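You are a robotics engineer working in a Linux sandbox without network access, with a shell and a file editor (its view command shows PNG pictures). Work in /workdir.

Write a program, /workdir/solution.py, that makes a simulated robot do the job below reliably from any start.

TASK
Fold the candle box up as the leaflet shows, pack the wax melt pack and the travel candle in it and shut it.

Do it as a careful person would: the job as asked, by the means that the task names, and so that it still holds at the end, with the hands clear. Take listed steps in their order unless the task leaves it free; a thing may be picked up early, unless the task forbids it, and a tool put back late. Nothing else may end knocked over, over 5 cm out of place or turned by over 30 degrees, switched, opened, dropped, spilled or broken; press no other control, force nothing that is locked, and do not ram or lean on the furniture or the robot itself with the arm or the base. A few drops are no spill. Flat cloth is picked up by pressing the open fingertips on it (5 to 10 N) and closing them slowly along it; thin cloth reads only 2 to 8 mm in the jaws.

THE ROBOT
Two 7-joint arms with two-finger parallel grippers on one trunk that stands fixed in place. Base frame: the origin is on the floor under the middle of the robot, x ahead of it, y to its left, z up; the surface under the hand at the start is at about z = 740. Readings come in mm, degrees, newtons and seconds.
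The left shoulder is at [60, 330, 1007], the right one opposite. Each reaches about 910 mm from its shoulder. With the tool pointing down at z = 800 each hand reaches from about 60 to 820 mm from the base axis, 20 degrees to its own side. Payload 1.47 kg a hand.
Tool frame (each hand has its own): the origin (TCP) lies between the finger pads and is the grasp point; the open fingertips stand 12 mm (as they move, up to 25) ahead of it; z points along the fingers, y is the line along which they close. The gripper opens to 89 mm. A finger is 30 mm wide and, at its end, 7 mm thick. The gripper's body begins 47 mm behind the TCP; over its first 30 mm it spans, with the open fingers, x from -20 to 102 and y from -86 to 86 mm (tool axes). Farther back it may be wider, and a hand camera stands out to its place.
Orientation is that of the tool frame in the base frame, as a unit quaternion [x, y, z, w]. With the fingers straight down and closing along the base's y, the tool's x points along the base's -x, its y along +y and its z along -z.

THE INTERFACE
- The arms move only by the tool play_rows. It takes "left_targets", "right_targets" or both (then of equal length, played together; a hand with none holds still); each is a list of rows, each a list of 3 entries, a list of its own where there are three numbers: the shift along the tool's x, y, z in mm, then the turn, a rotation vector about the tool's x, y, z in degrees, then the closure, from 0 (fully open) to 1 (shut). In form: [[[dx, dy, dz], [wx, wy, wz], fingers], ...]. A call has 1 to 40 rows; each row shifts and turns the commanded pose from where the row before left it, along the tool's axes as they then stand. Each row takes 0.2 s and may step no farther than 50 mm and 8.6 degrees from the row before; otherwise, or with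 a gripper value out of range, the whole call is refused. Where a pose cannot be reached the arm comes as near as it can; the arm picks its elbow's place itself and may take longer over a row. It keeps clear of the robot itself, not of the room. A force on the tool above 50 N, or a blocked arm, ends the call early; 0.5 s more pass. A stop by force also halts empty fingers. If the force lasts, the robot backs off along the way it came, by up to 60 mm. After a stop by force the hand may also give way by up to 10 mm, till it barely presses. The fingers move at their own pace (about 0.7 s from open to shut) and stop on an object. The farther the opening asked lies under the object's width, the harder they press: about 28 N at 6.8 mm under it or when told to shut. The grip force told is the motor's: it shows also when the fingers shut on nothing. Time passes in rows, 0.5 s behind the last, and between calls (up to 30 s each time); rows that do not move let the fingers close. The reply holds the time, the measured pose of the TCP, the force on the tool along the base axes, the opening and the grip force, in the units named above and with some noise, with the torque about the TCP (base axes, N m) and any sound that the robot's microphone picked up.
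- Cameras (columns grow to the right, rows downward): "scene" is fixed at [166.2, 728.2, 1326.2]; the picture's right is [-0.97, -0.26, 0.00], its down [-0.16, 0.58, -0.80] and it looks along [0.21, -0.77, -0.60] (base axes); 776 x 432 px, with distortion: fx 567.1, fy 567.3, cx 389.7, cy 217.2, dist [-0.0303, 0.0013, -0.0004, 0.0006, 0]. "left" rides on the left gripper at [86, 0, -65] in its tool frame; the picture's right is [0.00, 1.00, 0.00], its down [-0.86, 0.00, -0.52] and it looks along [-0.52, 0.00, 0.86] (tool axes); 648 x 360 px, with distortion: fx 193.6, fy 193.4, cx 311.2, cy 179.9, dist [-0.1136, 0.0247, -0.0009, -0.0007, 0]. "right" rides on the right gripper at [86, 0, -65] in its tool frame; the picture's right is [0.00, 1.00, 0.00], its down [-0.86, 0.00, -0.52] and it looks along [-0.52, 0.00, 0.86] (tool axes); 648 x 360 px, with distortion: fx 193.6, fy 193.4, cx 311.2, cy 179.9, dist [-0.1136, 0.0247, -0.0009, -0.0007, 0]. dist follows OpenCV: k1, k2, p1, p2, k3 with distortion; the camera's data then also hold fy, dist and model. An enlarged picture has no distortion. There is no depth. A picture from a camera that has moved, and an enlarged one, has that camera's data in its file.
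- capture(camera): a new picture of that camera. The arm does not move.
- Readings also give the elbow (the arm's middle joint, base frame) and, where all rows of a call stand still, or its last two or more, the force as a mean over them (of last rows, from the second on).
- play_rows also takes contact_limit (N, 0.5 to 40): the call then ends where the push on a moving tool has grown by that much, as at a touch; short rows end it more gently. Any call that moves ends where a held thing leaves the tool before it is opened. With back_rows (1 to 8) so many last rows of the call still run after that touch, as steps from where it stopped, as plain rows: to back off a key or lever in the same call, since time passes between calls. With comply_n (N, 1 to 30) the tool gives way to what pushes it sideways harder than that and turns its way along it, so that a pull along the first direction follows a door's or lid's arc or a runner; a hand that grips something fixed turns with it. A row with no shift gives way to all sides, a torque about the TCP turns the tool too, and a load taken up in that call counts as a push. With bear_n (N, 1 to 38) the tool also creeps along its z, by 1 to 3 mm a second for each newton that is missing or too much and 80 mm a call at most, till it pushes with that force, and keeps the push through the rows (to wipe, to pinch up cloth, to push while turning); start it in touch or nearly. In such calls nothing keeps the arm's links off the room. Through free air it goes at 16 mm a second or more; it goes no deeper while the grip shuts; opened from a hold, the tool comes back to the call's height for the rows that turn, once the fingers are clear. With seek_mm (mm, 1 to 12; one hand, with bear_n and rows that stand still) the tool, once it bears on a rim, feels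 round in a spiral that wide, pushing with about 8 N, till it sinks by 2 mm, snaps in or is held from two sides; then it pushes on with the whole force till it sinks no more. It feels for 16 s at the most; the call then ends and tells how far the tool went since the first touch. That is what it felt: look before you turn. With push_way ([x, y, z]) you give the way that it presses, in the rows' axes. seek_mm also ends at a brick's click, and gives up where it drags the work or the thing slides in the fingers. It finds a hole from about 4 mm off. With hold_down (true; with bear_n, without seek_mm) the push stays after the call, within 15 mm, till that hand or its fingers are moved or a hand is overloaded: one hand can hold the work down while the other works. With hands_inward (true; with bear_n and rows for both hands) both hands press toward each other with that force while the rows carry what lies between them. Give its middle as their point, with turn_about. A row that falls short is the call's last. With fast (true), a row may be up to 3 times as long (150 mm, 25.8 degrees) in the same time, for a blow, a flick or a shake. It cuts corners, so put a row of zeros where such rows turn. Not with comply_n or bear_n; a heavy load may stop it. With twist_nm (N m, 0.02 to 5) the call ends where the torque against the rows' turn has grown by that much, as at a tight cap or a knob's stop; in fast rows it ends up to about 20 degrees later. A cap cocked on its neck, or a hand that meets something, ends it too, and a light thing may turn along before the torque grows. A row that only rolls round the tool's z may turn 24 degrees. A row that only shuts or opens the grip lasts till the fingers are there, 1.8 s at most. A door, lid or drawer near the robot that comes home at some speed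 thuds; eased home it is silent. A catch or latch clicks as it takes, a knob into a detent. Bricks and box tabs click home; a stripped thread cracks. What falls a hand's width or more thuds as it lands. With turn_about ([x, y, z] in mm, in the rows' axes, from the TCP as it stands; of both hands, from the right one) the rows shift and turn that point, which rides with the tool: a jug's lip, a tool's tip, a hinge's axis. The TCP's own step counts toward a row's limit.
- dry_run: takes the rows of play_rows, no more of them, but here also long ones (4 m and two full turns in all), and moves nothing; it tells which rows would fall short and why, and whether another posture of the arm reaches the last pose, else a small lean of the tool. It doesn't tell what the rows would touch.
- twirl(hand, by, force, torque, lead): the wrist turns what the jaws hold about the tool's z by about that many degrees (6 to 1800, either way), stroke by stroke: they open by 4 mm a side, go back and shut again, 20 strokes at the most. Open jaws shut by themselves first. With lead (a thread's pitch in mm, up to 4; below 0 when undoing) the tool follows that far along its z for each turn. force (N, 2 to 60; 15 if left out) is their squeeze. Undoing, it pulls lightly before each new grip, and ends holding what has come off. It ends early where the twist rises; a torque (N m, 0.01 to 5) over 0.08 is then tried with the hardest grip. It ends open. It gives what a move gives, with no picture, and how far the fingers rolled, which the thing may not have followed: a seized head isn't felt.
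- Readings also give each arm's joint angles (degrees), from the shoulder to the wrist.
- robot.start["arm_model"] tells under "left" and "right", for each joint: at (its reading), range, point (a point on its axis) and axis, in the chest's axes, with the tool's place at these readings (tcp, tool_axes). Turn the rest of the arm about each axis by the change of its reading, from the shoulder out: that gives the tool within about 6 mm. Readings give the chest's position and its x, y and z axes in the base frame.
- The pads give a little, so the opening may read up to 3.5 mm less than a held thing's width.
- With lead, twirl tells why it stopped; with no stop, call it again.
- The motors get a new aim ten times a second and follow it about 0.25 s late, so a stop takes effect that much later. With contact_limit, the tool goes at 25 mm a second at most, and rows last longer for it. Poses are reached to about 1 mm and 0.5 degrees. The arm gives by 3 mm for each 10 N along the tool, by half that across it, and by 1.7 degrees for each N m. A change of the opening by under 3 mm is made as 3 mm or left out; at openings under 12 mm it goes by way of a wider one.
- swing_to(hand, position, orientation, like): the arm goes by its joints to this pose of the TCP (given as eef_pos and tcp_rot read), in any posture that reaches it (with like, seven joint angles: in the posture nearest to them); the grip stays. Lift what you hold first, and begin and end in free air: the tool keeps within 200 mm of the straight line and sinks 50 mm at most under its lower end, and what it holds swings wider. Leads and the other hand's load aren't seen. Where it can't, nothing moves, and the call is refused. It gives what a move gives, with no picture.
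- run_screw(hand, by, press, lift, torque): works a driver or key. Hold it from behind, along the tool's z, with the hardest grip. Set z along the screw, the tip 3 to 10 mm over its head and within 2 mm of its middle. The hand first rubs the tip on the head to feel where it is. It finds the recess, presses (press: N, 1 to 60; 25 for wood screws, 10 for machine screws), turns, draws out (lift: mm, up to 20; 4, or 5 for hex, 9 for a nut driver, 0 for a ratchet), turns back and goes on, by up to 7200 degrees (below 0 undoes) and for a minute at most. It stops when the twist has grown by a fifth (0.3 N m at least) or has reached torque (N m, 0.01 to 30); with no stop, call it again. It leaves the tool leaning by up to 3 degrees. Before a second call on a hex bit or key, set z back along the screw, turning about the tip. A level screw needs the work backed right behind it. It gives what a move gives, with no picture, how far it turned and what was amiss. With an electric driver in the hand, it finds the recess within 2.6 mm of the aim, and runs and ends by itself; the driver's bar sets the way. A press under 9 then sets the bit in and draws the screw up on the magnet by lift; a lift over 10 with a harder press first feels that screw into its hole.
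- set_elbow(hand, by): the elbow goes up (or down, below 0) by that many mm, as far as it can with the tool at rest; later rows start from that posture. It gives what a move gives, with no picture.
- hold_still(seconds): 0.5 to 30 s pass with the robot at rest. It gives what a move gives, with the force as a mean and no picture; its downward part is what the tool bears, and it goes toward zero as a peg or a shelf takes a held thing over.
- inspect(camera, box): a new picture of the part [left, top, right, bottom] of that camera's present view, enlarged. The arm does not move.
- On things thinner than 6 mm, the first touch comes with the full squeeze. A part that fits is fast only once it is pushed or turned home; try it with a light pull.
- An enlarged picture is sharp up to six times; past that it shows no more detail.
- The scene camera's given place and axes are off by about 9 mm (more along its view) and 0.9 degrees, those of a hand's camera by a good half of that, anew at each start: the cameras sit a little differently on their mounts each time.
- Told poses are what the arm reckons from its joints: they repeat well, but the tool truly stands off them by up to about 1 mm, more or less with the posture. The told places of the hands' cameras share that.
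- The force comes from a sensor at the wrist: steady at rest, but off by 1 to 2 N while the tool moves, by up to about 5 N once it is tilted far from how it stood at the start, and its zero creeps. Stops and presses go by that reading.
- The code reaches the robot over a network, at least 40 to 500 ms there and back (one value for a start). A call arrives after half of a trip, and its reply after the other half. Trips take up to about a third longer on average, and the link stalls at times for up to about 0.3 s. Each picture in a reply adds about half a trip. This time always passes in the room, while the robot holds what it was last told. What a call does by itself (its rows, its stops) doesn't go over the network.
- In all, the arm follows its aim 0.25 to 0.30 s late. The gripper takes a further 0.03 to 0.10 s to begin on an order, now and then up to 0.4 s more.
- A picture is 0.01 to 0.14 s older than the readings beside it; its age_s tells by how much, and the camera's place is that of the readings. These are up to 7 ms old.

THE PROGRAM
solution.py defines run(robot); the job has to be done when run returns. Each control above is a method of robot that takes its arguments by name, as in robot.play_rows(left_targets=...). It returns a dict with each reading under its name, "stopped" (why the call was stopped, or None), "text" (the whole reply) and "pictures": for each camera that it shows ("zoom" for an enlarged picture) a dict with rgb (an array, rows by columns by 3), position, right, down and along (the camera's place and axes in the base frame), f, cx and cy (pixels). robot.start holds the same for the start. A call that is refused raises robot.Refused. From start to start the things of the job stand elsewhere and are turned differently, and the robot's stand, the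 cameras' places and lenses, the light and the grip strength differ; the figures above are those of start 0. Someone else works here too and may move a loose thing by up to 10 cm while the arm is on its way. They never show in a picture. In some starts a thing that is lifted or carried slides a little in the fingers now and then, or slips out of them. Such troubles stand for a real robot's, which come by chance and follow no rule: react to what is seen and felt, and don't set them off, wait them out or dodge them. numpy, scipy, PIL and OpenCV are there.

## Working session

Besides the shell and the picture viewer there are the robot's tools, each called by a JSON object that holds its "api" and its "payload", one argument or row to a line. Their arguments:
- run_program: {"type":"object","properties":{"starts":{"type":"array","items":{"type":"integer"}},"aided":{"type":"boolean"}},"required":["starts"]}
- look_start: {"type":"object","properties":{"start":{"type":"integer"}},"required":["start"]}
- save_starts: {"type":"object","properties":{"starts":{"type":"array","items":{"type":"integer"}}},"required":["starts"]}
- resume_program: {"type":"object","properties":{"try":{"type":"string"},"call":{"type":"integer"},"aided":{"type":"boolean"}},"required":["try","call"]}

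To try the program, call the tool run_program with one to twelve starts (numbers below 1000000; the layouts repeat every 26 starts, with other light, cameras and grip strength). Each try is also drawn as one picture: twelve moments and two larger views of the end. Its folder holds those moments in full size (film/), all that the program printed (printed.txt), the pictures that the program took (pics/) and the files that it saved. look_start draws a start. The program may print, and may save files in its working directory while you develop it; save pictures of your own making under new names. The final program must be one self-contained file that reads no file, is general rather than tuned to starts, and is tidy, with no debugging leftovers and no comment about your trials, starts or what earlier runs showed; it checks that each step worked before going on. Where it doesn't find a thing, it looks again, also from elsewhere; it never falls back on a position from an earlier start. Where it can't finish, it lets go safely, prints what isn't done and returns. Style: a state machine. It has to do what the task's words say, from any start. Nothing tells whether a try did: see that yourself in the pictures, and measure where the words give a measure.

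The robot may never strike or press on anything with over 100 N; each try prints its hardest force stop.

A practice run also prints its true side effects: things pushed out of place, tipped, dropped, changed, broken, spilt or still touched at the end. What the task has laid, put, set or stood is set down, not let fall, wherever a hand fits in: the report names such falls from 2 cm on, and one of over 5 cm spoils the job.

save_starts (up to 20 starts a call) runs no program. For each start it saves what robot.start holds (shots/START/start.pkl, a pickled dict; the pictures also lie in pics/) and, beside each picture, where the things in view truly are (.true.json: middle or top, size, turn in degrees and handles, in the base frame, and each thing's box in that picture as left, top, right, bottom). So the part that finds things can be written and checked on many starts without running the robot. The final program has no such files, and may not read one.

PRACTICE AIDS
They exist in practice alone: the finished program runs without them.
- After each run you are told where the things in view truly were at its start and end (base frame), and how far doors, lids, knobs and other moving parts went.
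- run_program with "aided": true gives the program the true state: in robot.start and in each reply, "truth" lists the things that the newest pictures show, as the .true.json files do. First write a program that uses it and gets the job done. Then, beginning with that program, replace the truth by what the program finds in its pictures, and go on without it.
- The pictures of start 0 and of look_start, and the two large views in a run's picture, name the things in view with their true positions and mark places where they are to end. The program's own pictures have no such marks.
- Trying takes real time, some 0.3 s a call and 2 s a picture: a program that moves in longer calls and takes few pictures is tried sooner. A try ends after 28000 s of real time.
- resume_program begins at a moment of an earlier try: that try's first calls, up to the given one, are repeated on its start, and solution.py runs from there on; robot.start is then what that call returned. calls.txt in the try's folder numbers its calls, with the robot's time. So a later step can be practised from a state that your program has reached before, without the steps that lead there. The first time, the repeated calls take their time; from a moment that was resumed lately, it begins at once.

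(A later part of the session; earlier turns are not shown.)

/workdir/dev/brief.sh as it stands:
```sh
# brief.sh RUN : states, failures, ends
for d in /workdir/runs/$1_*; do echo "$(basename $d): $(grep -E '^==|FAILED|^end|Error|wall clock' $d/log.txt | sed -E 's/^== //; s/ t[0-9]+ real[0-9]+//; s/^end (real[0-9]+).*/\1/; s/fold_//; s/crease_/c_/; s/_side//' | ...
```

{"api": "run_program", "payload": {
  "starts": [26,33,34,35,39,42,43,46],
  "aided": true
}}

```text
start 26: the program ran to its end; ended at 636 s after 327 calls; force stops 0; side effects: none; picture: runs/062_start26/film.png
truly, at the start (base frame, mm): candle box middle [325.0, 135.0, 741.0], turned -172.0 degrees; wax melt pack middle [508.0, -74.0, 752.0], turned -130.0 degrees; candle box inside top [325.0, 134.0, 743.0], turned -172.0 degrees; travel candle middle [535.0, 172.0, 754.0], turned -81.0 degrees; folded yellow t-shirt middle [620.0, 428.0, 771.0], turned -89.0 degrees; folded yellow t-shirt middle [630.0, 432.0, 750.0], turned -91.0 degrees; yellow t-shirt middle [340.0, 436.0, 768.0], its own corners (two of the hem, then the upper outer ends) [[277.0, 454.0, 742.0], [306.0, 367.0, 742.0], [336.0, 340.0, 741.0], [296.0, 518.0, 741.0]], the middle of its top edge [440.0, 415.0, 742.0], 20% lying open; candle box left lid wing middle [426.0, -17.0, 741.0], turned to 0.0 degrees (shut 90.0, open 0.0); candle box left front ear middle [401.0, 232.0, 741.0], turned to -0.0 degrees (shut 90.0, open 0.0); candle box lid flap middle [358.0, -99.0, 741.0], turned to 0.0 degrees (shut 90.0, open 0.0); box leaflet middle [688.0, 72.0, 873.0], turned -91.0 degrees; candle box lid middle [347.0, -25.0, 741.0], turned to -0.0 degrees (shut 90.0, open 0.0); candle box left back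 ear middle [424.0, 65.0, 741.0], turned to 0.0 degrees (shut 90.0, open 0.0); candle box inner wall middle [307.0, 263.0, 741.0], turned to 0.0 degrees (shut 90.0, open 0.0); towel middle [369.0, -261.0, 759.0], its own corners [[276.0, -264.0, 741.0], [359.0, -305.0, 741.0], [493.0, -282.0, 741.0], [440.0, -256.0, 772.0]], 20% lying open; candle box wall top middle [310.0, 241.0, 741.0], turned to 0.0 degrees (shut 90.0, open 0.0)
truly, at the end (base frame, mm): candle box middle [450.0, 66.0, 741.0], turned -179.0 degrees; candle box inside top [451.0, 65.0, 743.0], turned -179.0 degrees; candle box wall top middle [450.0, 127.0, 781.0], turned to 77.1 degrees (shut 90.0, open 0.0); candle box lid flap middle [450.0, 119.0, 763.0], turned to 85.1 degrees (shut 90.0, open 0.0); candle box inner wall middle [450.0, 124.0, 763.0], turned to 101.6 degrees (shut 90.0, open 0.0); candle box lid middle [451.0, 59.0, 779.0], turned to 94.3 degrees (shut 90.0, open 0.0); candle box front wall middle [449.0, 131.0, 761.0], turned to 89.4 degrees (shut 90.0, open 0.0); candle box right lid wing middle [385.0, 61.0, 765.0], turned to 87.0 degrees (shut 90.0, open 0.0); candle box right side middle [381.0, 65.0, 761.0], turned to 89.2 degrees (shut 90.0, open 0.0); candle box left lid wing middle [516.0, 63.0, 765.0], turned to 86.9 degrees (shut 90.0, open 0.0); candle box left side middle [520.0, 68.0, 761.0], turned to 89.2 degrees (shut 90.0, open 0.0); candle box back wall middle [452.0, 1.0, 761.0], turned to 86.8 degrees (shut 90.0, open 0.0); candle box left back ear middle [498.0, 6.0, 761.0], turned to 89.3 degrees (shut 90.0, open 0.0); box leaflet middle [688.0, 72.0, 873.0], turned -91.0 degrees; towel middle [369.0, -261.0, 759.0], its own corners [[276.0, -264.0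, 741.0], [359.0, -305.0, 741.0], [493.0, -282.0, 741.0], [440.0, -256.0, 772.0]], 20% lying open; yellow t-shirt middle [340.0, 436.0, 768.0], its own corners (two of the hem, then the upper outer ends) [[277.0, 454.0, 742.0], [306.0, 367.0, 742.0], [336.0, 340.0, 741.0], [296.0, 518.0, 741.0]], the middle of its top edge [440.0, 415.0, 742.0], 20% lying open
truly, parts that move: candle box left lid wing turns from 90 (shut) to 0 (open) degrees: 0 at the start, -0.4 to 94.8 on the way, 86.9 at the end; candle box left front ear turns from 90 (shut) to 0 (open) degrees: -0 at the start, -0.2 to 141.8 on the way, 89.5 at the end; candle box lid flap turns from 90 (shut) to 0 (open) degrees: 0 at the start, 0 to 110.1 on the way, 85.1 at the end; candle box lid turns from 90 (shut) to 0 (open) degrees: -0 at the start, -1.2 to 94.3 on the way, 94.3 at the end; candle box left back ear turns from 90 (shut) to 0 (open) degrees: 0 at the start, -0.2 to 141.5 on the way, 89.3 at the end; candle box inner wall turns from 90 (shut) to 0 (open) degrees: 0 at the start, 0 to 121.9 on the way, 101.6 at the end; candle box wall top turns from 90 (shut) to 0 (open) degrees: 0 at the start, -0.1 to 82.5 on the way, 77.1 at the end; candle box back wall turns from 90 (shut) to 0 (open) degrees: -0 at the start, -0.9 to 90.7 on the way, 86.8 at the end
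The box is folded, packed and shut.

start 33: the program ran to its end; ended at 588 s after 318 calls; force stops 0; side effects: none; picture: runs/062_start33/film.png
truly, at the start (base frame, mm): candle box middle [319.0, 143.0, 741.0], turned -166.0 degrees; wax melt pack middle [522.0, -33.0, 752.0], turned 166.0 degrees; candle box inside top [319.0, 141.0, 743.0], turned -166.0 degrees; travel candle middle [517.0, 216.0, 754.0], turned -112.0 degrees; candle box left front ear middle [383.0, 247.0, 741.0], turned to -0.0 degrees (shut 90.0, open 0.0); yellow t-shirt middle [340.0, 436.0, 768.0], its own corners (two of the hem, then the upper outer ends) [[277.0, 454.0, 742.0], [306.0, 367.0, 742.0], [336.0, 340.0, 741.0], [296.0, 518.0, 741.0]], the middle of its top edge [440.0, 415.0, 742.0], 20% lying open; candle box lid flap middle [378.0, -86.0, 741.0], turned to 0.0 degrees (shut 90.0, open 0.0); candle box left side middle [405.0, 165.0, 741.0], turned to -0.0 degrees (shut 90.0, open 0.0); candle box wall top middle [292.0, 246.0, 741.0], turned to 0.0 degrees (shut 90.0, open 0.0); candle box inner wall middle [287.0, 268.0, 741.0], turned to 0.0 degrees (shut 90.0, open 0.0); candle box front wall middle [298.0, 224.0, 741.0], turned to -0.0 degrees (shut 90.0, open 0.0); candle box lid middle [359.0, -14.0, 741.0], turned to -0.0 degrees (shut 90.0, open 0.0); candle box left lid wing middle [436.0, 3.0, 741.0], turned to 0.0 degrees (shut 90.0, open 0.0); candle box right lid wing middle [284.0, -36.0, 741.0], turned to 0.0 degrees (shut 90.0, open 0.0); candle box back wall middle [340.0, 62.0, 741.0], turned to -0.0 degrees (shut 90.0, open 0.0); towel middle [369.0, -261.0, 759.0], its own corners [[275.0, -264.0, 741.0], [359.0,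 -305.0, 741.0], [493.0, -282.0, 741.0], [440.0, -256.0, 772.0]], 20% lying open
truly, at the end (base frame, mm): candle box middle [456.0, 73.0, 741.0], turned -179.0 degrees; candle box inside top [456.0, 72.0, 743.0], turned -179.0 degrees; candle box wall top middle [455.0, 135.0, 781.0], turned to 75.7 degrees (shut 90.0, open 0.0); candle box lid flap middle [455.0, 126.0, 763.0], turned to 85.1 degrees (shut 90.0, open 0.0); candle box inner wall middle [455.0, 131.0, 763.0], turned to 103.0 degrees (shut 90.0, open 0.0); candle box front wall middle [455.0, 138.0, 761.0], turned to 89.4 degrees (shut 90.0, open 0.0); candle box lid middle [456.0, 66.0, 779.0], turned to 94.3 degrees (shut 90.0, open 0.0); candle box right lid wing middle [391.0, 67.0, 765.0], turned to 87.0 degrees (shut 90.0, open 0.0); candle box right side middle [387.0, 72.0, 761.0], turned to 89.2 degrees (shut 90.0, open 0.0); candle box left lid wing middle [521.0, 70.0, 765.0], turned to 86.9 degrees (shut 90.0, open 0.0); candle box left side middle [525.0, 75.0, 761.0], turned to 89.2 degrees (shut 90.0, open 0.0); candle box back wall middle [457.0, 8.0, 761.0], turned to 86.8 degrees (shut 90.0, open 0.0); candle box left back ear middle [504.0, 13.0, 761.0], turned to 89.2 degrees (shut 90.0, open 0.0); box leaflet middle [691.0, 42.0, 873.0], turned -92.0 degrees; towel middle [369.0, -261.0, 759.0], its own corners [[275.0, -264.0, 741.0], [359.0, -305.0, 741.0], [493.0, -282.0, 741.0], [439.0, -259.0, 772.0]], 20% lying open; yellow t-shirt middle [340.0, 436.0, 768.0], its own corners (two of the hem, then the upper outer ends) [[277.0, 454.0, 742.0], [306.0, 367.0, 742.0], [336.0, 340.0, 741.0], [296.0, 518.0, 741.0]], the middle of its top edge [440.0, 415.0, 742.0], 20% lying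 open
truly, parts that move: candle box left front ear turns from 90 (shut) to 0 (open) degrees: -0 at the start, -0.1 to 141.9 on the way, 89.5 at the end; candle box lid flap turns from 90 (shut) to 0 (open) degrees: 0 at the start, 0 to 108.8 on the way, 85.1 at the end; candle box left side turns from 90 (shut) to 0 (open) degrees: -0 at the start, -0.1 to 128.2 on the way, 89.2 at the end; candle box wall top turns from 90 (shut) to 0 (open) degrees: 0 at the start, -0.1 to 82.4 on the way, 75.7 at the end; candle box inner wall turns from 90 (shut) to 0 (open) degrees: 0 at the start, 0 to 121.5 on the way, 103 at the end; candle box front wall turns from 90 (shut) to 0 (open) degrees: -0 at the start, -0.1 to 91.6 on the way, 89.4 at the end; candle box lid turns from 90 (shut) to 0 (open) degrees: -0 at the start, -0.2 to 94.3 on the way, 94.3 at the end; candle box left lid wing turns from 90 (shut) to 0 (open) degrees: 0 at the start, -0.7 to 95.1 on the way, 86.9 at the end
The box is folded, packed and shut.

start 34: the program ran to its end; ended at 645 s after 340 calls; force stops 0; side effects: none; picture: runs/062_start34/film.png
truly, at the start (base frame, mm): candle box middle [436.0, -4.0, 741.0], turned 170.0 degrees; wax melt pack middle [610.0, -216.0, 752.0], turned 137.0 degrees; candle box inside top [436.0, -6.0, 743.0], turned 170.0 degrees; travel candle middle [617.0, 73.0, 754.0], turned -82.0 degrees; candle box inner wall middle [459.0, 123.0, 741.0], turned to 0.0 degrees (shut 90.0, open 0.0); candle box wall top middle [455.0, 101.0, 741.0], turned to 0.0 degrees (shut 90.0, open 0.0); candle box front wall middle [451.0, 78.0, 741.0], turned to -0.0 degrees (shut 90.0, open 0.0); candle box right front ear middle [364.0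, 95.0, 741.0], turned to -0.0 degrees (shut 90.0, open 0.0); yellow t-shirt middle [440.0, 286.0, 768.0], its own corners (two of the hem, then the upper outer ends) [[377.0, 304.0, 742.0], [406.0, 217.0, 742.0], [436.0, 190.0, 741.0], [396.0, 368.0, 741.0]], the middle of its top edge [540.0, 265.0, 742.0], 20% lying open; candle box left front ear middle [538.0, 63.0, 741.0], turned to -0.0 degrees (shut 90.0, open 0.0); candle box right side middle [349.0, 12.0, 741.0], turned to 0.0 degrees (shut 90.0, open 0.0); candle box left side middle [523.0, -20.0, 741.0], turned to -0.0 degrees (shut 90.0, open 0.0); candle box lid flap middle [393.0, -237.0, 741.0], turned to 0.0 degrees (shut 90.0, open 0.0); candle box back wall middle [421.0, -87.0, 741.0], turned to -0.0 degrees (shut 90.0, open 0.0); candle box right back ear middle [334.0, -70.0, 741.0], turned to 0.0 degrees (shut 90.0, open 0.0); candle box lid middle [407.0, -164.0, 741.0], turned to -0.0 degrees (shut 90.0, open 0.0)
truly, at the end (base frame, mm): candle box middle [443.0, -25.0, 741.0], turned -179.0 degrees; candle box inside top [443.0, -26.0, 743.0], turned -179.0 degrees; candle box wall top middle [442.0, 36.0, 781.0], turned to 80.8 degrees (shut 90.0, open 0.0); candle box lid flap middle [442.0, 28.0, 764.0], turned to 85.3 degrees (shut 90.0, open 0.0); candle box inner wall middle [442.0, 33.0, 762.0], turned to 98.0 degrees (shut 90.0, open 0.0); candle box front wall middle [442.0, 40.0, 761.0], turned to 89.3 degrees (shut 90.0, open 0.0); candle box lid middle [443.0, -32.0, 780.0], turned to 94.0 degrees (shut 90.0, open 0.0); candle box right lid wing middle [378.0, -31.0, 765.0], turned to 86.9 degrees (shut 90.0, open 0.0); candle box right side middle [374.0, -26.0, 761.0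], turned to 89.1 degrees (shut 90.0, open 0.0); candle box left lid wing middle [508.0, -28.0, 765.0], turned to 86.9 degrees (shut 90.0, open 0.0); candle box left side middle [512.0, -23.0, 761.0], turned to 89.1 degrees (shut 90.0, open 0.0); candle box back wall middle [444.0, -90.0, 761.0], turned to 86.8 degrees (shut 90.0, open 0.0); candle box left back ear middle [491.0, -85.0, 761.0], turned to 89.2 degrees (shut 90.0, open 0.0); yellow t-shirt middle [440.0, 286.0, 768.0], its own corners (two of the hem, then the upper outer ends) [[377.0, 304.0, 742.0], [406.0, 217.0, 742.0], [436.0, 190.0, 741.0], [396.0, 368.0, 741.0]], the middle of its top edge [540.0, 265.0, 742.0], 20% lying open; box leaflet middle [777.0, -98.0, 873.0], turned -88.0 degrees; towel middle [469.0, -411.0, 759.0], its own corners [[376.0, -414.0, 741.0], [459.0, -455.0, 741.0], [593.0, -432.0, 741.0], [540.0, -406.0, 772.0]], 20% lying open
truly, parts that move: candle box inner wall turns from 90 (shut) to 0 (open) degrees: 0 at the start, -0.1 to 121.4 on the way, 98 at the end; candle box wall top turns from 90 (shut) to 0 (open) degrees: 0 at the start, -0.1 to 84.6 on the way, 80.8 at the end; candle box front wall turns from 90 (shut) to 0 (open) degrees: -0 at the start, -2 to 91.4 on the way, 89.3 at the end; candle box right front ear turns from 90 (shut) to 0 (open) degrees: -0 at the start, -0.2 to 141.7 on the way, 89.5 at the end; candle box left front ear turns from 90 (shut) to 0 (open) degrees: -0 at the start, -0.3 to 142.4 on the way, 89.5 at the end; candle box right side turns from 90 (shut) to 0 (open) degrees: 0 at the start, 0 to 126.4 on the way, 89.1 at the end; candle box left side turns from 90 (shut) to 0 (open) degrees: -0 at the start, -0 to 129.2 on the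 way, 89.1 at the end; candle box lid flap turns from 90 (shut) to 0 (open) degrees: 0 at the start, 0 to 107.7 on the way, 85.3 at the end
The box is folded, packed and shut.

start 35: the program ran to its end; ended at 482 s after 247 calls; force stops 0; side effects: none; picture: runs/062_start35/film.png
truly, at the start (base frame, mm): candle box middle [362.0, -7.0, 741.0], turned 165.0 degrees; wax melt pack middle [560.0, -187.0, 752.0], turned 152.0 degrees; candle box inside top [361.0, -8.0, 743.0], turned 165.0 degrees; travel candle middle [579.0, 110.0, 754.0], turned -65.0 degrees; towel middle [419.0, -361.0, 759.0], its own corners [[326.0, -364.0, 741.0], [409.0, -405.0, 741.0], [543.0, -382.0, 741.0], [490.0, -356.0, 772.0]], 20% lying open; candle box inner wall middle [394.0, 118.0, 741.0], turned to 0.0 degrees (shut 90.0, open 0.0); candle box left lid wing middle [397.0, -186.0, 741.0], turned to 0.0 degrees (shut 90.0, open 0.0); candle box wall top middle [388.0, 96.0, 741.0], turned to 0.0 degrees (shut 90.0, open 0.0); candle box front wall middle [383.0, 74.0, 741.0], turned to -0.0 degrees (shut 90.0, open 0.0); candle box left back ear middle [426.0, -109.0, 741.0], turned to 0.0 degrees (shut 90.0, open 0.0); candle box left front ear middle [469.0, 53.0, 741.0], turned to -0.0 degrees (shut 90.0, open 0.0); box leaflet middle [745.0, -69.0, 873.0], turned -88.0 degrees; yellow t-shirt middle [390.0, 336.0, 768.0], its own corners (two of the hem, then the upper outer ends) [[327.0, 354.0, 742.0], [356.0, 267.0, 742.0], [386.0, 240.0, 741.0], [346.0, 418.0, 741.0]], the middle of its top edge [490.0, 315.0, 742.0], 20% lying open; candle box right front ear middle [297.0, 98.0, 741.0], turned to -0.0 degrees (shut 90.0, open 0.0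); candle box left side middle [447.0, -29.0, 741.0], turned to -0.0 degrees (shut 90.0, open 0.0); candle box lid middle [321.0, -164.0, 741.0], turned to 0.0 degrees (shut 90.0, open 0.0)
truly, at the end (base frame, mm): candle box middle [387.0, 22.0, 741.0], turned 177.0 degrees; wax melt pack middle [426.0, 1.0, 773.0], turned 175.0 degrees; candle box inside top [387.0, 20.0, 743.0], turned 177.0 degrees; travel candle middle [579.0, 110.0, 754.0], turned -65.0 degrees; candle box left lid wing middle [454.0, -110.0, 820.0], turned to 46.6 degrees (shut 90.0, open 0.0); candle box lid flap middle [378.0, -151.0, 867.0], turned to 54.4 degrees (shut 90.0, open 0.0); candle box lid middle [380.0, -112.0, 811.0], turned to 0.7 degrees (shut 90.0, open 0.0); candle box left back ear middle [431.0, -44.0, 761.0], turned to 84.5 degrees (shut 90.0, open 0.0); candle box right lid wing middle [306.0, -102.0, 820.0], turned to 48.2 degrees (shut 90.0, open 0.0); candle box left side middle [456.0, 18.0, 761.0], turned to 88.6 degrees (shut 90.0, open 0.0); candle box back wall middle [383.0, -56.0, 755.0], turned to 44.5 degrees (shut 90.0, open 0.0); candle box wall top middle [390.0, 83.0, 781.0], turned to 81.2 degrees (shut 90.0, open 0.0); candle box right back ear middle [336.0, -39.0, 761.0], turned to 84.5 degrees (shut 90.0, open 0.0); candle box inner wall middle [390.0, 79.0, 762.0], turned to 97.6 degrees (shut 90.0, open 0.0); candle box right side middle [317.0, 25.0, 761.0], turned to 88.7 degrees (shut 90.0, open 0.0); candle box front wall middle [390.0, 86.0, 761.0], turned to 89.3 degrees (shut 90.0, open 0.0)
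truly, parts that move: candle box inner wall turns from 90 (shut) to 0 (open) degrees: 0 at the start, 0 to 121.5 on the way, 97.6 at the end; candle box left lid wing turns from 90 (shut) to 0 (open) degrees: 0 at the start, -0.6 to 95 on the way, 46.6 at the end; candle box wall top turns from 90 (shut) to 0 (open) degrees: 0 at the start, -0.1 to 85.7 on the way, 81.2 at the end; candle box front wall turns from 90 (shut) to 0 (open) degrees: -0 at the start, -0.9 to 91.7 on the way, 89.3 at the end; candle box left back ear turns from 90 (shut) to 0 (open) degrees: 0 at the start, 0 to 142 on the way, 84.5 at the end; candle box left front ear turns from 90 (shut) to 0 (open) degrees: -0 at the start, -0.1 to 141.9 on the way, 89.5 at the end; candle box right front ear turns from 90 (shut) to 0 (open) degrees: -0 at the start, -0.2 to 142.4 on the way, 89.5 at the end; candle box left side turns from 90 (shut) to 0 (open) degrees: -0 at the start, -0 to 125.9 on the way, 88.6 at the end
pack_wax: the wax melt pack did not reach the floor.
pack_wax: the wax melt pack has moved.
Not done: pack wax and the steps after it.

start 39: the program ran to its end; ended at 346 s after 181 calls; force stops 0; side effects: none; picture: runs/062_start39/film.png
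truly, at the start (base frame, mm): candle box middle [384.0, 93.0, 741.0], turned 174.0 degrees; wax melt pack middle [532.0, -108.0, 752.0], turned 26.0 degrees; candle box inside top [384.0, 91.0, 743.0], turned 174.0 degrees; travel candle middle [548.0, 204.0, 754.0], turned -73.0 degrees; candle box left lid wing middle [445.0, -79.0, 741.0], turned to 0.0 degrees (shut 90.0, open 0.0); candle box lid middle [367.0, -69.0, 741.0], turned to -0.0 degrees (shut 90.0, open 0.0); candle box lid flap middle [359.0, -142.0, 741.0], turned to 0.0 degrees (shut 90.0, open 0.0); candle box left back ear middle [463.0, 1.0, 741.0], turned to 0.0 degrees (shut 90.0, open 0.0); candle box inner wall middle [398.0, 221.0, 741.0], turned to 0.0 degrees (shut 90.0, open 0.0); candle box back wall middle [375.0, 9.0, 741.0], turned to -0.0 degrees (shut 90.0, open 0.0); candle box wall top middle [395.0, 199.0, 741.0], turned to 0.0 degrees (shut 90.0, open 0.0); candle box front wall middle [393.0, 176.0, 741.0], turned to -0.0 degrees (shut 90.0, open 0.0); towel middle [369.0, -261.0, 759.0], its own corners [[275.0, -264.0, 741.0], [359.0, -305.0, 741.0], [493.0, -282.0, 741.0], [440.0, -256.0, 772.0]], 20% lying open; candle box left front ear middle [481.0, 168.0, 741.0], turned to -0.0 degrees (shut 90.0, open 0.0); candle box right lid wing middle [289.0, -63.0, 741.0], turned to 0.0 degrees (shut 90.0, open 0.0); candle box right front ear middle [305.0, 186.0, 741.0], turned to -0.0 degrees (shut 90.0, open 0.0)
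truly, at the end (base frame, mm): candle box middle [364.0, 65.0, 741.0], turned -178.0 degrees; wax melt pack middle [532.0, -108.0, 752.0], turned 26.0 degrees; candle box inside top [364.0, 63.0, 743.0], turned -178.0 degrees; travel candle middle [548.0, 204.0, 754.0], turned -73.0 degrees; candle box wall top middle [362.0, 126.0, 781.0], turned to 82.6 degrees (shut 90.0, open 0.0); candle box front wall middle [362.0, 129.0, 761.0], turned to 89.3 degrees (shut 90.0, open 0.0); candle box inner wall middle [362.0, 122.0, 762.0], turned to 96.3 degrees (shut 90.0, open 0.0); candle box right side middle [295.0, 62.0, 761.0], turned to 88.6 degrees (shut 90.0, open 0.0); candle box left side middle [434.0, 67.0, 761.0], turned to 88.5 degrees (shut 90.0, open 0.0); candle box right back ear middle [320.0, -1.0, 761.0], turned to 82.6 degrees (shut 90.0, open 0.0); candle box left back ear middle [414.0, 3.0, 761.0], turned to 82.3 degrees (shut 90.0, open 0.0); candle box back wall middle [368.0, -19.0, 741.0], turned to -0.0 degrees (shut 90.0, open 0.0); candle box lid middle [371.0, -97.0, 741.0], turned to 0.0 degrees (shut 90.0, open 0.0); candle box left lid wing middle [449.0, -97.0, 742.0], turned to 1.3 degrees (shut 90.0, open 0.0); candle box lid flap middle [373.0, -171.0, 742.0], turned to 0.0 degrees (shut 90.0, open 0.0); candle box right lid wing middle [292.0, -103.0, 742.0], turned to 1.4 degrees (shut 90.0, open 0.0)
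truly, parts that move: candle box left lid wing turns from 90 (shut) to 0 (open) degrees: 0 at the start, 0 to 1.4 on the way, 1.3 at the end; candle box lid turns from 90 (shut) to 0 (open) degrees: -0 at the start, -0 to 11.3 on the way, 0 at the end; candle box lid flap turns from 90 (shut) to 0 (open) degrees: 0 at the start, 0 to 0 on the way, 0 at the end; candle box left back ear turns from 90 (shut) to 0 (open) degrees: 0 at the start, -0.5 to 141.6 on the way, 82.3 at the end; candle box inner wall turns from 90 (shut) to 0 (open) degrees: 0 at the start, 0 to 121.4 on the way, 96.3 at the end; candle box back wall turns from 90 (shut) to 0 (open) degrees: -0 at the start, -0.1 to 9.6 on the way, -0 at the end; candle box wall top turns from 90 (shut) to 0 (open) degrees: 0 at the start, -0.1 to 83.8 on the way, 82.6 at the end; candle box front wall turns from 90 (shut) to 0 (open) degrees: -0 at the start, -1.5 to 91.7 on the way, 89.3 at the end
crease_lid: the arm did not reach its posture.
crease_lid: the arm did not reach its posture.
Not done: crease lid and the steps after it.

start 42: the program ran to its end; ended at 618 s after 314 calls; force stops 0; side effects: none; picture: runs/062_start42/film.png
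truly, at the start (base frame, mm): candle box middle [500.0, 71.0, 741.0], turned 168.0 degrees; wax melt pack middle [688.0, -126.0, 752.0], turned 0.0 degrees; candle box inside top [500.0, 70.0, 743.0], turned 168.0 degrees; travel candle middle [683.0, 164.0, 754.0], turned -92.0 degrees; candle box right lid wing middle [388.0, -73.0, 741.0], turned to 0.0 degrees (shut 90.0, open 0.0); candle box lid flap middle [450.0, -159.0, 741.0], turned to 0.0 degrees (shut 90.0, open 0.0); candle box right front ear middle [431.0, 173.0, 741.0], turned to -0.0 degrees (shut 90.0, open 0.0); candle box lid middle [466.0, -87.0, 741.0], turned to -0.0 degrees (shut 90.0, open 0.0); yellow t-shirt middle [490.0, 386.0, 768.0], its own corners (two of the hem, then the upper outer ends) [[427.0, 404.0, 742.0], [456.0, 317.0, 742.0], [486.0, 290.0, 741.0], [446.0, 468.0, 741.0]], the middle of its top edge [590.0, 365.0, 742.0], 20% lying open; candle box inner wall middle [527.0, 198.0, 741.0], turned to 0.0 degrees (shut 90.0, open 0.0); candle box right back ear middle [396.0, 9.0, 741.0], turned to 0.0 degrees (shut 90.0, open 0.0); candle box wall top middle [523.0, 176.0, 741.0], turned to 0.0 degrees (shut 90.0, open 0.0); candle box front wall middle [518.0, 153.0, 741.0], turned to -0.0 degrees (shut 90.0, open 0.0); candle box back wall middle [482.0, -10.0, 741.0], turned to -0.0 degrees (shut 90.0, open 0.0); candle box right side middle [413.0, 90.0, 741.0], turned to 0.0 degrees (shut 90.0, open 0.0); candle box left lid wing middle [542.0, -106.0, 741.0], turned to 0.0 degrees (shut 90.0, open 0.0)
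truly, at the end (base frame, mm): candle box middle [482.0, 22.0, 741.0], turned -180.0 degrees; candle box inside top [482.0, 20.0, 743.0], turned -180.0 degrees; candle box wall top middle [482.0, 83.0, 781.0], turned to 77.0 degrees (shut 90.0, open 0.0); candle box lid flap middle [482.0, 75.0, 764.0], turned to 85.4 degrees (shut 90.0, open 0.0); candle box inner wall middle [482.0, 79.0, 763.0], turned to 101.7 degrees (shut 90.0, open 0.0); candle box front wall middle [482.0, 86.0, 761.0], turned to 89.4 degrees (shut 90.0, open 0.0); candle box lid middle [482.0, 15.0, 780.0], turned to 93.9 degrees (shut 90.0, open 0.0); candle box right side middle [412.0, 22.0, 761.0], turned to 89.1 degrees (shut 90.0, open 0.0); candle box left lid wing middle [547.0, 17.0, 765.0], turned to 86.9 degrees (shut 90.0, open 0.0); candle box left side middle [551.0, 22.0, 761.0], turned to 89.1 degrees (shut 90.0, open 0.0); candle box back wall middle [482.0, -43.0, 761.0], turned to 86.8 degrees (shut 90.0, open 0.0); candle box left back ear middle [529.0, -39.0, 761.0], turned to 89.3 degrees (shut 90.0, open 0.0); towel middle [519.0, -311.0, 759.0], its own corners [[426.0, -314.0, 741.0], [509.0, -355.0, 741.0], [643.0, -332.0, 741.0], [590.0, -306.0, 772.0]], 20% lying open; yellow t-shirt middle [490.0, 386.0, 768.0], its own corners (two of the hem, then the upper outer ends) [[427.0, 404.0, 742.0], [456.0, 317.0, 742.0], [486.0, 290.0, 741.0], [446.0, 468.0, 741.0]], the middle of its top edge [590.0, 365.0, 742.0], 20% lying open; box leaflet middle [844.0, 25.0, 873.0], turned -88.0 degrees; pink tray middle [780.0, -373.0, 754.0], turned -90.0 degrees
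truly, parts that move: candle box right lid wing turns from 90 (shut) to 0 (open) degrees: 0 at the start, 0 to 98.3 on the way, 86.9 at the end; candle box lid flap turns from 90 (shut) to 0 (open) degrees: 0 at the start, -0.1 to 109.5 on the way, 85.4 at the end; candle box right front ear turns from 90 (shut) to 0 (open) degrees: -0 at the start, -0 to 142.9 on the way, 89.5 at the end; candle box lid turns from 90 (shut) to 0 (open) degrees: -0 at the start, -1.9 to 93.9 on the way, 93.9 at the end; candle box inner wall turns from 90 (shut) to 0 (open) degrees: 0 at the start, 0 to 121.6 on the way, 101.7 at the end; candle box right back ear turns from 90 (shut) to 0 (open) degrees: 0 at the start, 0 to 142.3 on the way, 89.3 at the end; candle box wall top turns from 90 (shut) to 0 (open) degrees: 0 at the start, -0.1 to 80.6 on the way, 77 at the end; candle box front wall turns from 90 (shut) to 0 (open) degrees: -0 at the start, -0.7 to 91.7 on the way, 89.4 at the end
tuck_wings: the arm did not reach its posture.
The box is folded, packed and shut.

start 43: the program ran to its end; ended at 512 s after 273 calls; force stops 1, the hardest at 50 N; side effects: none; picture: runs/062_start43/film.png
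truly, at the start (base frame, mm): candle box middle [496.0, 76.0, 741.0], turned 166.0 degrees; wax melt pack middle [678.0, -72.0, 752.0], turned 152.0 degrees; candle box inside top [496.0, 74.0, 743.0], turned 166.0 degrees; travel candle middle [679.0, 178.0, 754.0], turned -119.0 degrees; candle box lid middle [456.0, -81.0, 741.0], turned to -0.0 degrees (shut 90.0, open 0.0); candle box lid flap middle [438.0, -153.0, 741.0], turned to 0.0 degrees (shut 90.0, open 0.0); candle box left lid wing middle [532.0, -103.0, 741.0], turned to 0.0 degrees (shut 90.0, open 0.0); candle box right lid wing middle [379.0, -65.0, 741.0], turned to 0.0 degrees (shut 90.0, open 0.0); candle box back wall middle [476.0, -5.0, 741.0], turned to -0.0 degrees (shut 90.0, open 0.0); candle box left back ear middle [562.0, -26.0, 741.0], turned to 0.0 degrees (shut 90.0, open 0.0); candle box right back ear middle [390.0, 17.0, 741.0], turned to 0.0 degrees (shut 90.0, open 0.0); towel middle [519.0, -261.0, 759.0], its own corners [[426.0, -264.0, 741.0], [509.0, -305.0, 741.0], [643.0, -282.0, 741.0], [590.0, -256.0, 772.0]], 20% lying open; candle box right front ear middle [431.0, 180.0, 741.0], turned to -0.0 degrees (shut 90.0, open 0.0); candle box left side middle [582.0, 54.0, 741.0], turned to -0.0 degrees (shut 90.0, open 0.0); candle box right side middle [410.0, 98.0, 741.0], turned to 0.0 degrees (shut 90.0, open 0.0); candle box wall top middle [522.0, 179.0, 741.0], turned to 0.0 degrees (shut 90.0, open 0.0)
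truly, at the end (base frame, mm): candle box middle [475.0, 59.0, 741.0], turned -180.0 degrees; wax melt pack middle [501.0, 49.0, 755.0], turned 180.0 degrees; candle box inside top [475.0, 57.0, 743.0], turned -180.0 degrees; travel candle middle [443.0, 55.0, 757.0], turned -119.0 degrees; candle box wall top middle [475.0, 120.0, 781.0], turned to 79.2 degrees (shut 90.0, open 0.0); candle box lid flap middle [475.0, -110.0, 871.0], turned to 54.5 degrees (shut 90.0, open 0.0); candle box left lid wing middle [550.0, -66.0, 822.0], turned to 46.4 degrees (shut 90.0, open 0.0); candle box inner wall middle [475.0, 116.0, 762.0], turned to 99.6 degrees (shut 90.0, open 0.0); candle box front wall middle [475.0, 124.0, 761.0], turned to 89.3 degrees (shut 90.0, open 0.0); candle box right side middle [406.0, 59.0, 761.0], turned to 88.4 degrees (shut 90.0, open 0.0); candle box lid middle [475.0, -72.0, 813.0], turned to 0.5 degrees (shut 90.0, open 0.0); candle box left side middle [545.0, 59.0, 761.0], turned to 88.5 degrees (shut 90.0, open 0.0); candle box right back ear middle [428.0, -4.0, 761.0], turned to 84.5 degrees (shut 90.0, open 0.0); candle box back wall middle [475.0, -18.0, 756.0], turned to 46.3 degrees (shut 90.0, open 0.0); candle box right lid wing middle [401.0, -66.0, 822.0], turned to 48.4 degrees (shut 90.0, open 0.0); candle box left back ear middle [523.0, -4.0, 761.0], turned to 84.6 degrees (shut 90.0, open 0.0)
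truly, parts that move: candle box lid turns from 90 (shut) to 0 (open) degrees: -0 at the start, -1.6 to 8.6 on the way, 0.5 at the end; candle box lid flap turns from 90 (shut) to 0 (open) degrees: 0 at the start, 0 to 99.2 on the way, 54.5 at the end; candle box left lid wing turns from 90 (shut) to 0 (open) degrees: 0 at the start, -0.3 to 94.6 on the way, 46.4 at the end; candle box right lid wing turns from 90 (shut) to 0 (open) degrees: 0 at the start, -0.1 to 96.4 on the way, 48.4 at the end; candle box back wall turns from 90 (shut) to 0 (open) degrees: -0 at the start, -0.9 to 90.7 on the way, 46.3 at the end; candle box left back ear turns from 90 (shut) to 0 (open) degrees: 0 at the start, 0 to 142.9 on the way, 84.6 at the end; candle box right back ear turns from 90 (shut) to 0 (open) degrees: 0 at the start, -0.7 to 141.7 on the way, 84.5 at the end; candle box right front ear turns from 90 (shut) to 0 (open) degrees: -0 at the start, -0 to 143.6 on the way, 89.5 at the end
tuck_wings: the arm did not reach its posture.
tuck_wings: the arm did not reach its posture.
Not done: tuck wings and the steps after it.

start 46: the program ran to its end; ended at 668 s after 313 calls; force stops 0; side effects: none; picture: runs/062_start46/film.png
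truly, at the start (base frame, mm): candle box middle [422.0, 12.0, 741.0], turned 5.0 degrees; wax melt pack middle [611.0, -189.0, 752.0], turned -74.0 degrees; candle box inside top [422.0, 13.0, 743.0], turned 5.0 degrees; travel candle middle [590.0, 127.0, 754.0], turned -82.0 degrees; towel middle [469.0, -311.0, 759.0], its own corners [[375.0, -314.0, 741.0], [459.0, -355.0, 741.0], [593.0, -332.0, 741.0], [540.0, -306.0, 772.0]], 20% lying open; candle box inner wall middle [434.0, -117.0, 741.0], turned to 0.0 degrees (shut 90.0, open 0.0); candle box wall top middle [432.0, -94.0, 741.0], turned to -0.0 degrees (shut 90.0, open 0.0); candle box lid middle [407.0, 173.0, 741.0], turned to 0.0 degrees (shut 90.0, open 0.0); candle box front wall middle [430.0, -72.0, 741.0], turned to -0.0 degrees (shut 90.0, open 0.0); candle box right lid wing middle [485.0, 183.0, 741.0], turned to 0.0 degrees (shut 90.0, open 0.0); candle box back wall middle [414.0, 95.0, 741.0], turned to -0.0 degrees (shut 90.0, open 0.0); candle box left front ear middle [342.0, -81.0, 741.0], turned to -0.0 degrees (shut 90.0, open 0.0); candle box right back ear middle [502.0, 103.0, 741.0], turned to 0.0 degrees (shut 90.0, open 0.0); candle box lid flap middle [400.0, 247.0, 741.0], turned to 0.0 degrees (shut 90.0, open 0.0); candle box left lid wing middle [328.0, 168.0, 741.0], turned to 0.0 degrees (shut 90.0, open 0.0); candle box right front ear middle [518.0, -65.0, 741.0], turned to -0.0 degrees (shut 90.0, open 0.0)
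truly, at the end (base frame, mm): candle box middle [440.0, -26.0, 741.0], turned -1.0 degrees; candle box inside top [440.0, -25.0, 743.0], turned -1.0 degrees; candle box wall top middle [439.0, -87.0, 781.0], turned to 80.0 degrees (shut 90.0, open 0.0); candle box lid flap middle [439.0, -79.0, 763.0], turned to 85.1 degrees (shut 90.0, open 0.0); candle box inner wall middle [439.0, -84.0, 762.0], turned to 98.8 degrees (shut 90.0, open 0.0); candle box front wall middle [439.0, -91.0, 761.0], turned to 89.3 degrees (shut 90.0, open 0.0); candle box lid middle [440.0, -19.0, 779.0], turned to 94.2 degrees (shut 90.0, open 0.0); candle box left side middle [371.0, -25.0, 761.0], turned to 89.2 degrees (shut 90.0, open 0.0); candle box right lid wing middle [506.0, -23.0, 765.0], turned to 86.9 degrees (shut 90.0, open 0.0); candle box right side middle [510.0, -28.0, 761.0], turned to 89.2 degrees (shut 90.0, open 0.0); candle box back wall middle [442.0, 39.0, 761.0], turned to 86.8 degrees (shut 90.0, open 0.0); candle box right back ear middle [489.0, 33.0, 761.0], turned to 89.2 degrees (shut 90.0, open 0.0); towel middle [469.0, -311.0, 759.0], its own corners [[375.0, -314.0, 741.0], [459.0, -355.0, 741.0], [593.0, -332.0, 741.0], [540.0, -306.0, 772.0]], 20% lying open; box leaflet middle [795.0, -4.0, 873.0], turned -91.0 degrees; yellow t-shirt middle [440.0, 386.0, 768.0], its own corners (two of the hem, then the upper outer ends) [[377.0, 404.0, 742.0], [406.0, 317.0, 742.0], [436.0, 290.0, 741.0], [396.0, 468.0, 741.0]], the middle of its top edge [540.0, 365.0, 742.0], 20% lying open; folded yellow t-shirt middle [720.0, 377.0, 771.0], turned -89.0 degrees
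truly, parts that move: candle box inner wall turns from 90 (shut) to 0 (open) degrees: 0 at the start, 0 to 121.9 on the way, 98.8 at the end; candle box wall top turns from 90 (shut) to 0 (open) degrees: -0 at the start, -0.1 to 84.1 on the way, 80 at the end; candle box lid turns from 90 (shut) to 0 (open) degrees: 0 at the start, -1.9 to 94.2 on the way, 94.2 at the end; candle box front wall turns from 90 (shut) to 0 (open) degrees: -0 at the start, -0.4 to 91.7 on the way, 89.3 at the end; candle box right lid wing turns from 90 (shut) to 0 (open) degrees: 0 at the start, 0 to 94.8 on the way, 86.9 at the end; candle box back wall turns from 90 (shut) to 0 (open) degrees: -0 at the start, -0.9 to 90.7 on the way, 86.8 at the end; candle box left front ear turns from 90 (shut) to 0 (open) degrees: -0 at the start, -0.1 to 142.6 on the way, 89.5 at the end; candle box right back ear turns from 90 (shut) to 0 (open) degrees: 0 at the start, -0.3 to 141.7 on the way, 89.2 at the end
The box is folded, packed and shut.
```

```bash
cd /workdir; sh dev/brief.sh 062; grep -n -B8 -A6 FAILED runs/062_start39/log.txt | cut -c1-220
```

```text
062_start26: wall clock 12:21:04 survey #0  c_near #10  near #35  c_far #52  far #76  front_ears #93  back_ears #115  front_wall #137  check_front_wall #177  c_lid #184  pack_wax #218  pack_candle #239  make_room #260  tuck_wings #268  check_lid #294  tuck_flap #300  check_lid #313  press_lid #317  check_lid #323  real1191 
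062_start33: wall clock 12:21:05 survey #0  c_near #8  near #31  c_far #48  far #70  front_ears #87  back_ears #109  front_wall #131  check_front_wall #166  c_lid #173  pack_wax #209  pack_candle #230  make_room #251  tuck_wings #259  check_lid #285  tuck_flap #291  check_lid #304  press_lid #308  check_lid #314  real1162 
062_start34: wall clock 12:20:48 survey #0  c_near #8  near #29  c_far #48  far #72  front_ears #89  back_ears #111  front_wall #133  check_front_wall #169  c_lid #176  pack_wax #208  pack_candle #229  tuck_wings #250  check_lid #276  tuck_flap #280  check_lid #284  raise_lid #288  check_lid #299  tuck_flap #303  check_lid #316  press_lid #320  check_lid #326  press_lid #330  check_lid #336  real1193 
062_start35: wall clock 12:20:47 survey #0  c_near #8  near #31  c_far #50  far #72  front_ears #91  back_ears #114  front_wall #136  check_front_wall #173  c_lid #180  pack_wax #212  FAILED the wax melt pack did not reach the floor pack_wax #233  FAILED the wax melt pack has moved real965 
062_start39: wall clock 12:21:02 survey #0  c_near #8  near #29  c_far #46  far #68  front_ears #85  back_ears #107  front_wall #127  check_front_wall #162  c_lid #169  FAILED the arm did not reach its posture c_lid #175  FAILED the arm did not reach its posture real762 
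062_start42: wall clock 12:20:47 survey #0  c_near #8  near #31  c_far #48  far #70  front_ears #87  back_ears #109  front_wall #129  check_front_wall #163  c_lid #170  pack_wax #206  pack_candle #227  tuck_wings #248  FAILED the arm did not reach its posture check_lid #253  tuck_wings #257  check_lid #283  tuck_flap #287  check_lid #300  press_lid #304  check_lid #310  real1170 
062_start43: wall clock 12:21:05 survey #0  c_near #8  near #29  c_far #48  far #70  front_ears #87  back_ears #109  front_wall #129  check_front_wall #164  c_lid #171  pack_wax #207  pack_candle #228  tuck_wings #249  FAILED the arm did not reach its posture check_lid #256  tuck_wings #260  FAILED the arm did not reach its posture check_lid #269  real984 
062_start46: wall clock 12:20:47 survey #0  c_near #8  near #31  c_far #48  far #73  front_ears #90  back_ears #112  front_wall #132  check_front_wall #169  c_lid #176  pack_wax #210  pack_candle #233  tuck_wings #256  check_lid #282  tuck_flap #286  check_lid #299  press_lid #303  check_lid #309  real1261 
154-#164 t325 L1384 Fswing box[3 0 0 0 0] 
155-#165 t327 L1384 F box[3 0 0 0 0] 
156-#166 t329 L1384 K box[3 0 0 0 0] 
157-#167 t331 L1384 F box[3 0 0 0 0] 
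158- loc22 0.95 [-0.2 1.6 -0 ] front 87/89 inner 96/96
159-== crease_lid #169 t331 real746 
160-#170 t334 L1424 K box[0 -2 0 0 0] 
161-#171 t335 L1424 Kswing box[0 -2 0 0 0] the right forearm leant on something, up to 25 N; stopped (right hand): the arm was blocked; the commanded pose is now the measured one
162:FAILED the arm did not reach its posture
163-#172 t336 L1028 F box[0 -2 0 0 0] the right forearm leant on something, up to 12 N
164-#173 t337 L1029 F box[0 -2 0 0 0] the right forearm leant on something, up to 10 N
165-#174 t338 L1030 F box[0 -2 0 0 0] the right forearm leant on something, up to 9 N
166-#175 t339 L1030 K box[0 -2 0 0 0] the right forearm leant on something, up to 9 N
167-== crease_lid #175 t339 real755 
168-#176 t341 L1424 K box[0 -2 0 0 0] the right forearm leant on something, up to 32 N
169-#177 t342 L1424 Kswing box[0 -2 0 0 0] the right forearm leant on something, up to 43 N; stopped (right hand): the arm was blocked (forearm on something outside); the commanded pose is now the measured one
170:FAILED the arm did not reach its posture
171-#178 t343 L1028 F box[0 -2 0 0 0] the right forearm leant on something, up to 15 N
172-#179 t344 L1029 F box[0 -2 0 0 0] the right forearm leant on something, up to 14 N
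173-#180 t345 L1030 F box[0 -2 0 0 0] the right forearm leant on something, up to 14 N
174-#181 t346 L1030 K box[0 -2 0 0 0] the right forearm leant on something, up to 13 N
175-end real762 12:33:45 edge 196.0 (np.float64(-220.0), np.float64(332.0)) {'RS': 90, 'LS': 88, 'BW': 1, 'FW': 89, 'RW': 3, 'LID': 0, 'RFE': 89, 'LFE': 89, 'RBE': 83, 'LBE': 82, 'IW': 96, 'WT': 84}
```

```bash
cd /workdir; sed -n '/== pack_wax/,$p' runs/062_start35/log.txt | cut -c1-220; echo; grep -n -B4 -A3 -E 'FAILED|passed its' runs/062_start43/log.txt | cut -c1-260; echo; grep -n -B4 -A3 FAILED runs/062_start42/log.txt | cut -c1-220
```

```text
== pack_wax #212 t440 real917 
#213 t441 L1511 F box[2 -1 0 0 0] 
#214 t444 L1512 K box[2 -1 0 0 0] 
 loc25 0.72 [-2.1 1 -0.3] 
#217 t446 L1515 K box[2 -1 0 0 0] 
 seek wax melt pack [1 -0.5 0.5]
#219 t447 L1515 K box[2 -1 0 0 0] 
 seek wax melt pack [1 -0.5 0.5]
#221 t448 L1515 K box[2 -1 0 0 0] 
 seek wax melt pack [1 -1 0.8]
#223 t449 L1518 K box[2 -1 0 0 0] 
#224 t451 L1519 K BW=41 box[14 -16 0 4 0] 
#225 t453 L1521 K w49.5 box[14 -16 0 4 0] 
#226 t455 L1522 K w49.5 t pack[561 -188 800] box[14 -16 0 4 0] 
#227 t458 L1524 K w49.5 t pack[435 -5 799] box[14 -16 0 4 0] 
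#228 t459 L1527 K w49.5 t pack[434 -4 791] box[14 -16 0 4 0] stopped in row 4 (right hand): the force on the tool changed by as much as was asked; the commanded pose now lies on the row's lin
FAILED the wax melt pack did not reach the floor
#229 t460 L1030 F w49.5 box[14 -16 0 4 0] 
#230 t461 L1025 K w49.5 box[14 -16 0 4 0] stopped in row 3 (right hand): the force on the tool changed by as much as was asked; the commanded pose now lies on the row's lin
#231 t463 L1028 K t pack[435 -1 774] box[14 -16 0 4 0] 
#232 t464 L1029 K box[14 -16 0 4 0] 
#233 t466 L1030 K box[14 -16 0 4 0] 
== pack_wax #233 t466 real949 
#234 t466 L1511 F box[14 -16 0 4 0] 
#235 t469 L1512 K box[14 -16 0 4 0] 
 loc29 0.67 [-1.4 1.5 -0.5] 
#238 t472 L1515 K 
 seek wax melt pack [-48.5 19.5 -19 ]
#240 t474 L1515 K BW=44 t pack[426 1 773] box[11 -8 0 -6 0] 
 seek wax melt pack [-7 -27.5 30.8]
#242 t476 L1515 K box[11 -8 0 -6 0] 
 seek wax melt pack [9.5 0.2 3.5]
FAILED the wax melt pack has moved
#244 t478 L1030 F box[11 -8 0 -6 0] 
#245 t479 L1028 K box[11 -8 0 -6 0] 
#246 t481 L1029 K box[11 -8 0 -6 0] 
#247 t482 L1030 K box[11 -8 0 -6 0] 
end real965 12:36:52 edge 224.0 (np.float64(-316.0), np.float64(232.0)) {'RS': 89, 'LS': 89, 'BW': 44, 'FW': 89, 'LW': 47, 'LID': 0, 'RFE': 89, 'LFE': 89, 'RBE': 84, 'LBE': 84, 'IW': 97, 'WT': 81, 'RW': 48, 'FL': 55}

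238-#251 t482 L1577 Kswing box[3 -1 0 1 0] 
239-#252 t483 L1577 K box[3 -1 0 1 0] 
240-#253 t485 L1578 K box[3 -1 0 1 0] 
241-#254 t488 L1578 Kswing K[0.7 -1.5 0 ]@[-34 296 209] box[3 -1 0 1 0] the right forearm leant on something, up to 41 N; stopped (right hand): the arm was blocked (forearm on something outside); the commanded pose is now the measured one
242:FAILED the arm did not reach its posture
243-#255 t488 L1030 F box[3 -1 0 1 0] the right forearm leant on something, up to 9 N
244-#256 t490 L1030 K box[3 -1 0 1 0] the right forearm leant on something, up to 7 N
245-== check_lid #256 t490 real958 
--
250-#261 t496 L1577 K box[2 -1 0 0 0] 
251-#262 t498 L1577 Kswing box[2 -1 0 0 0] 
252-#263 t499 L1577 K box[2 -1 0 0 0] 
253-#264 t501 L1578 K box[2 -1 0 0 0] 
254:#265 t503 L1578 Kswing box[2 -1 0 0 0] the right forearm leant on something, up to 7 N; stopped (right hand): the force on the tool passed its limit at 50 N (the readings are from after the stop); the commanded pose is
255:FAILED the arm did not reach its posture
256-#266 t504 L1028 F box[2 -1 0 0 0] 
257-#267 t505 L1029 F box[2 -1 0 0 0] 
258-#268 t506 L1030 F box[2 -1 0 0 0] 

235-== tuck_wings #248 t489 real974 
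236-#249 t495 L1577 K 
237-#250 t497 L1578 K 
238-#251 t499 L1578 Kswing K[-1.4 1.7 1.7]@[-57 289 220] the right forearm leant on something, up to 80 N; stopped (right hand): the arm was blocked (forearm on something outside); the commanded pose is now the measured 
239:FAILED the arm did not reach its posture
240-#252 t500 L1030 F the right forearm leant on something, up to 23 N
241-#253 t501 L1030 K 
242-== check_lid #253 t501 real985 
```

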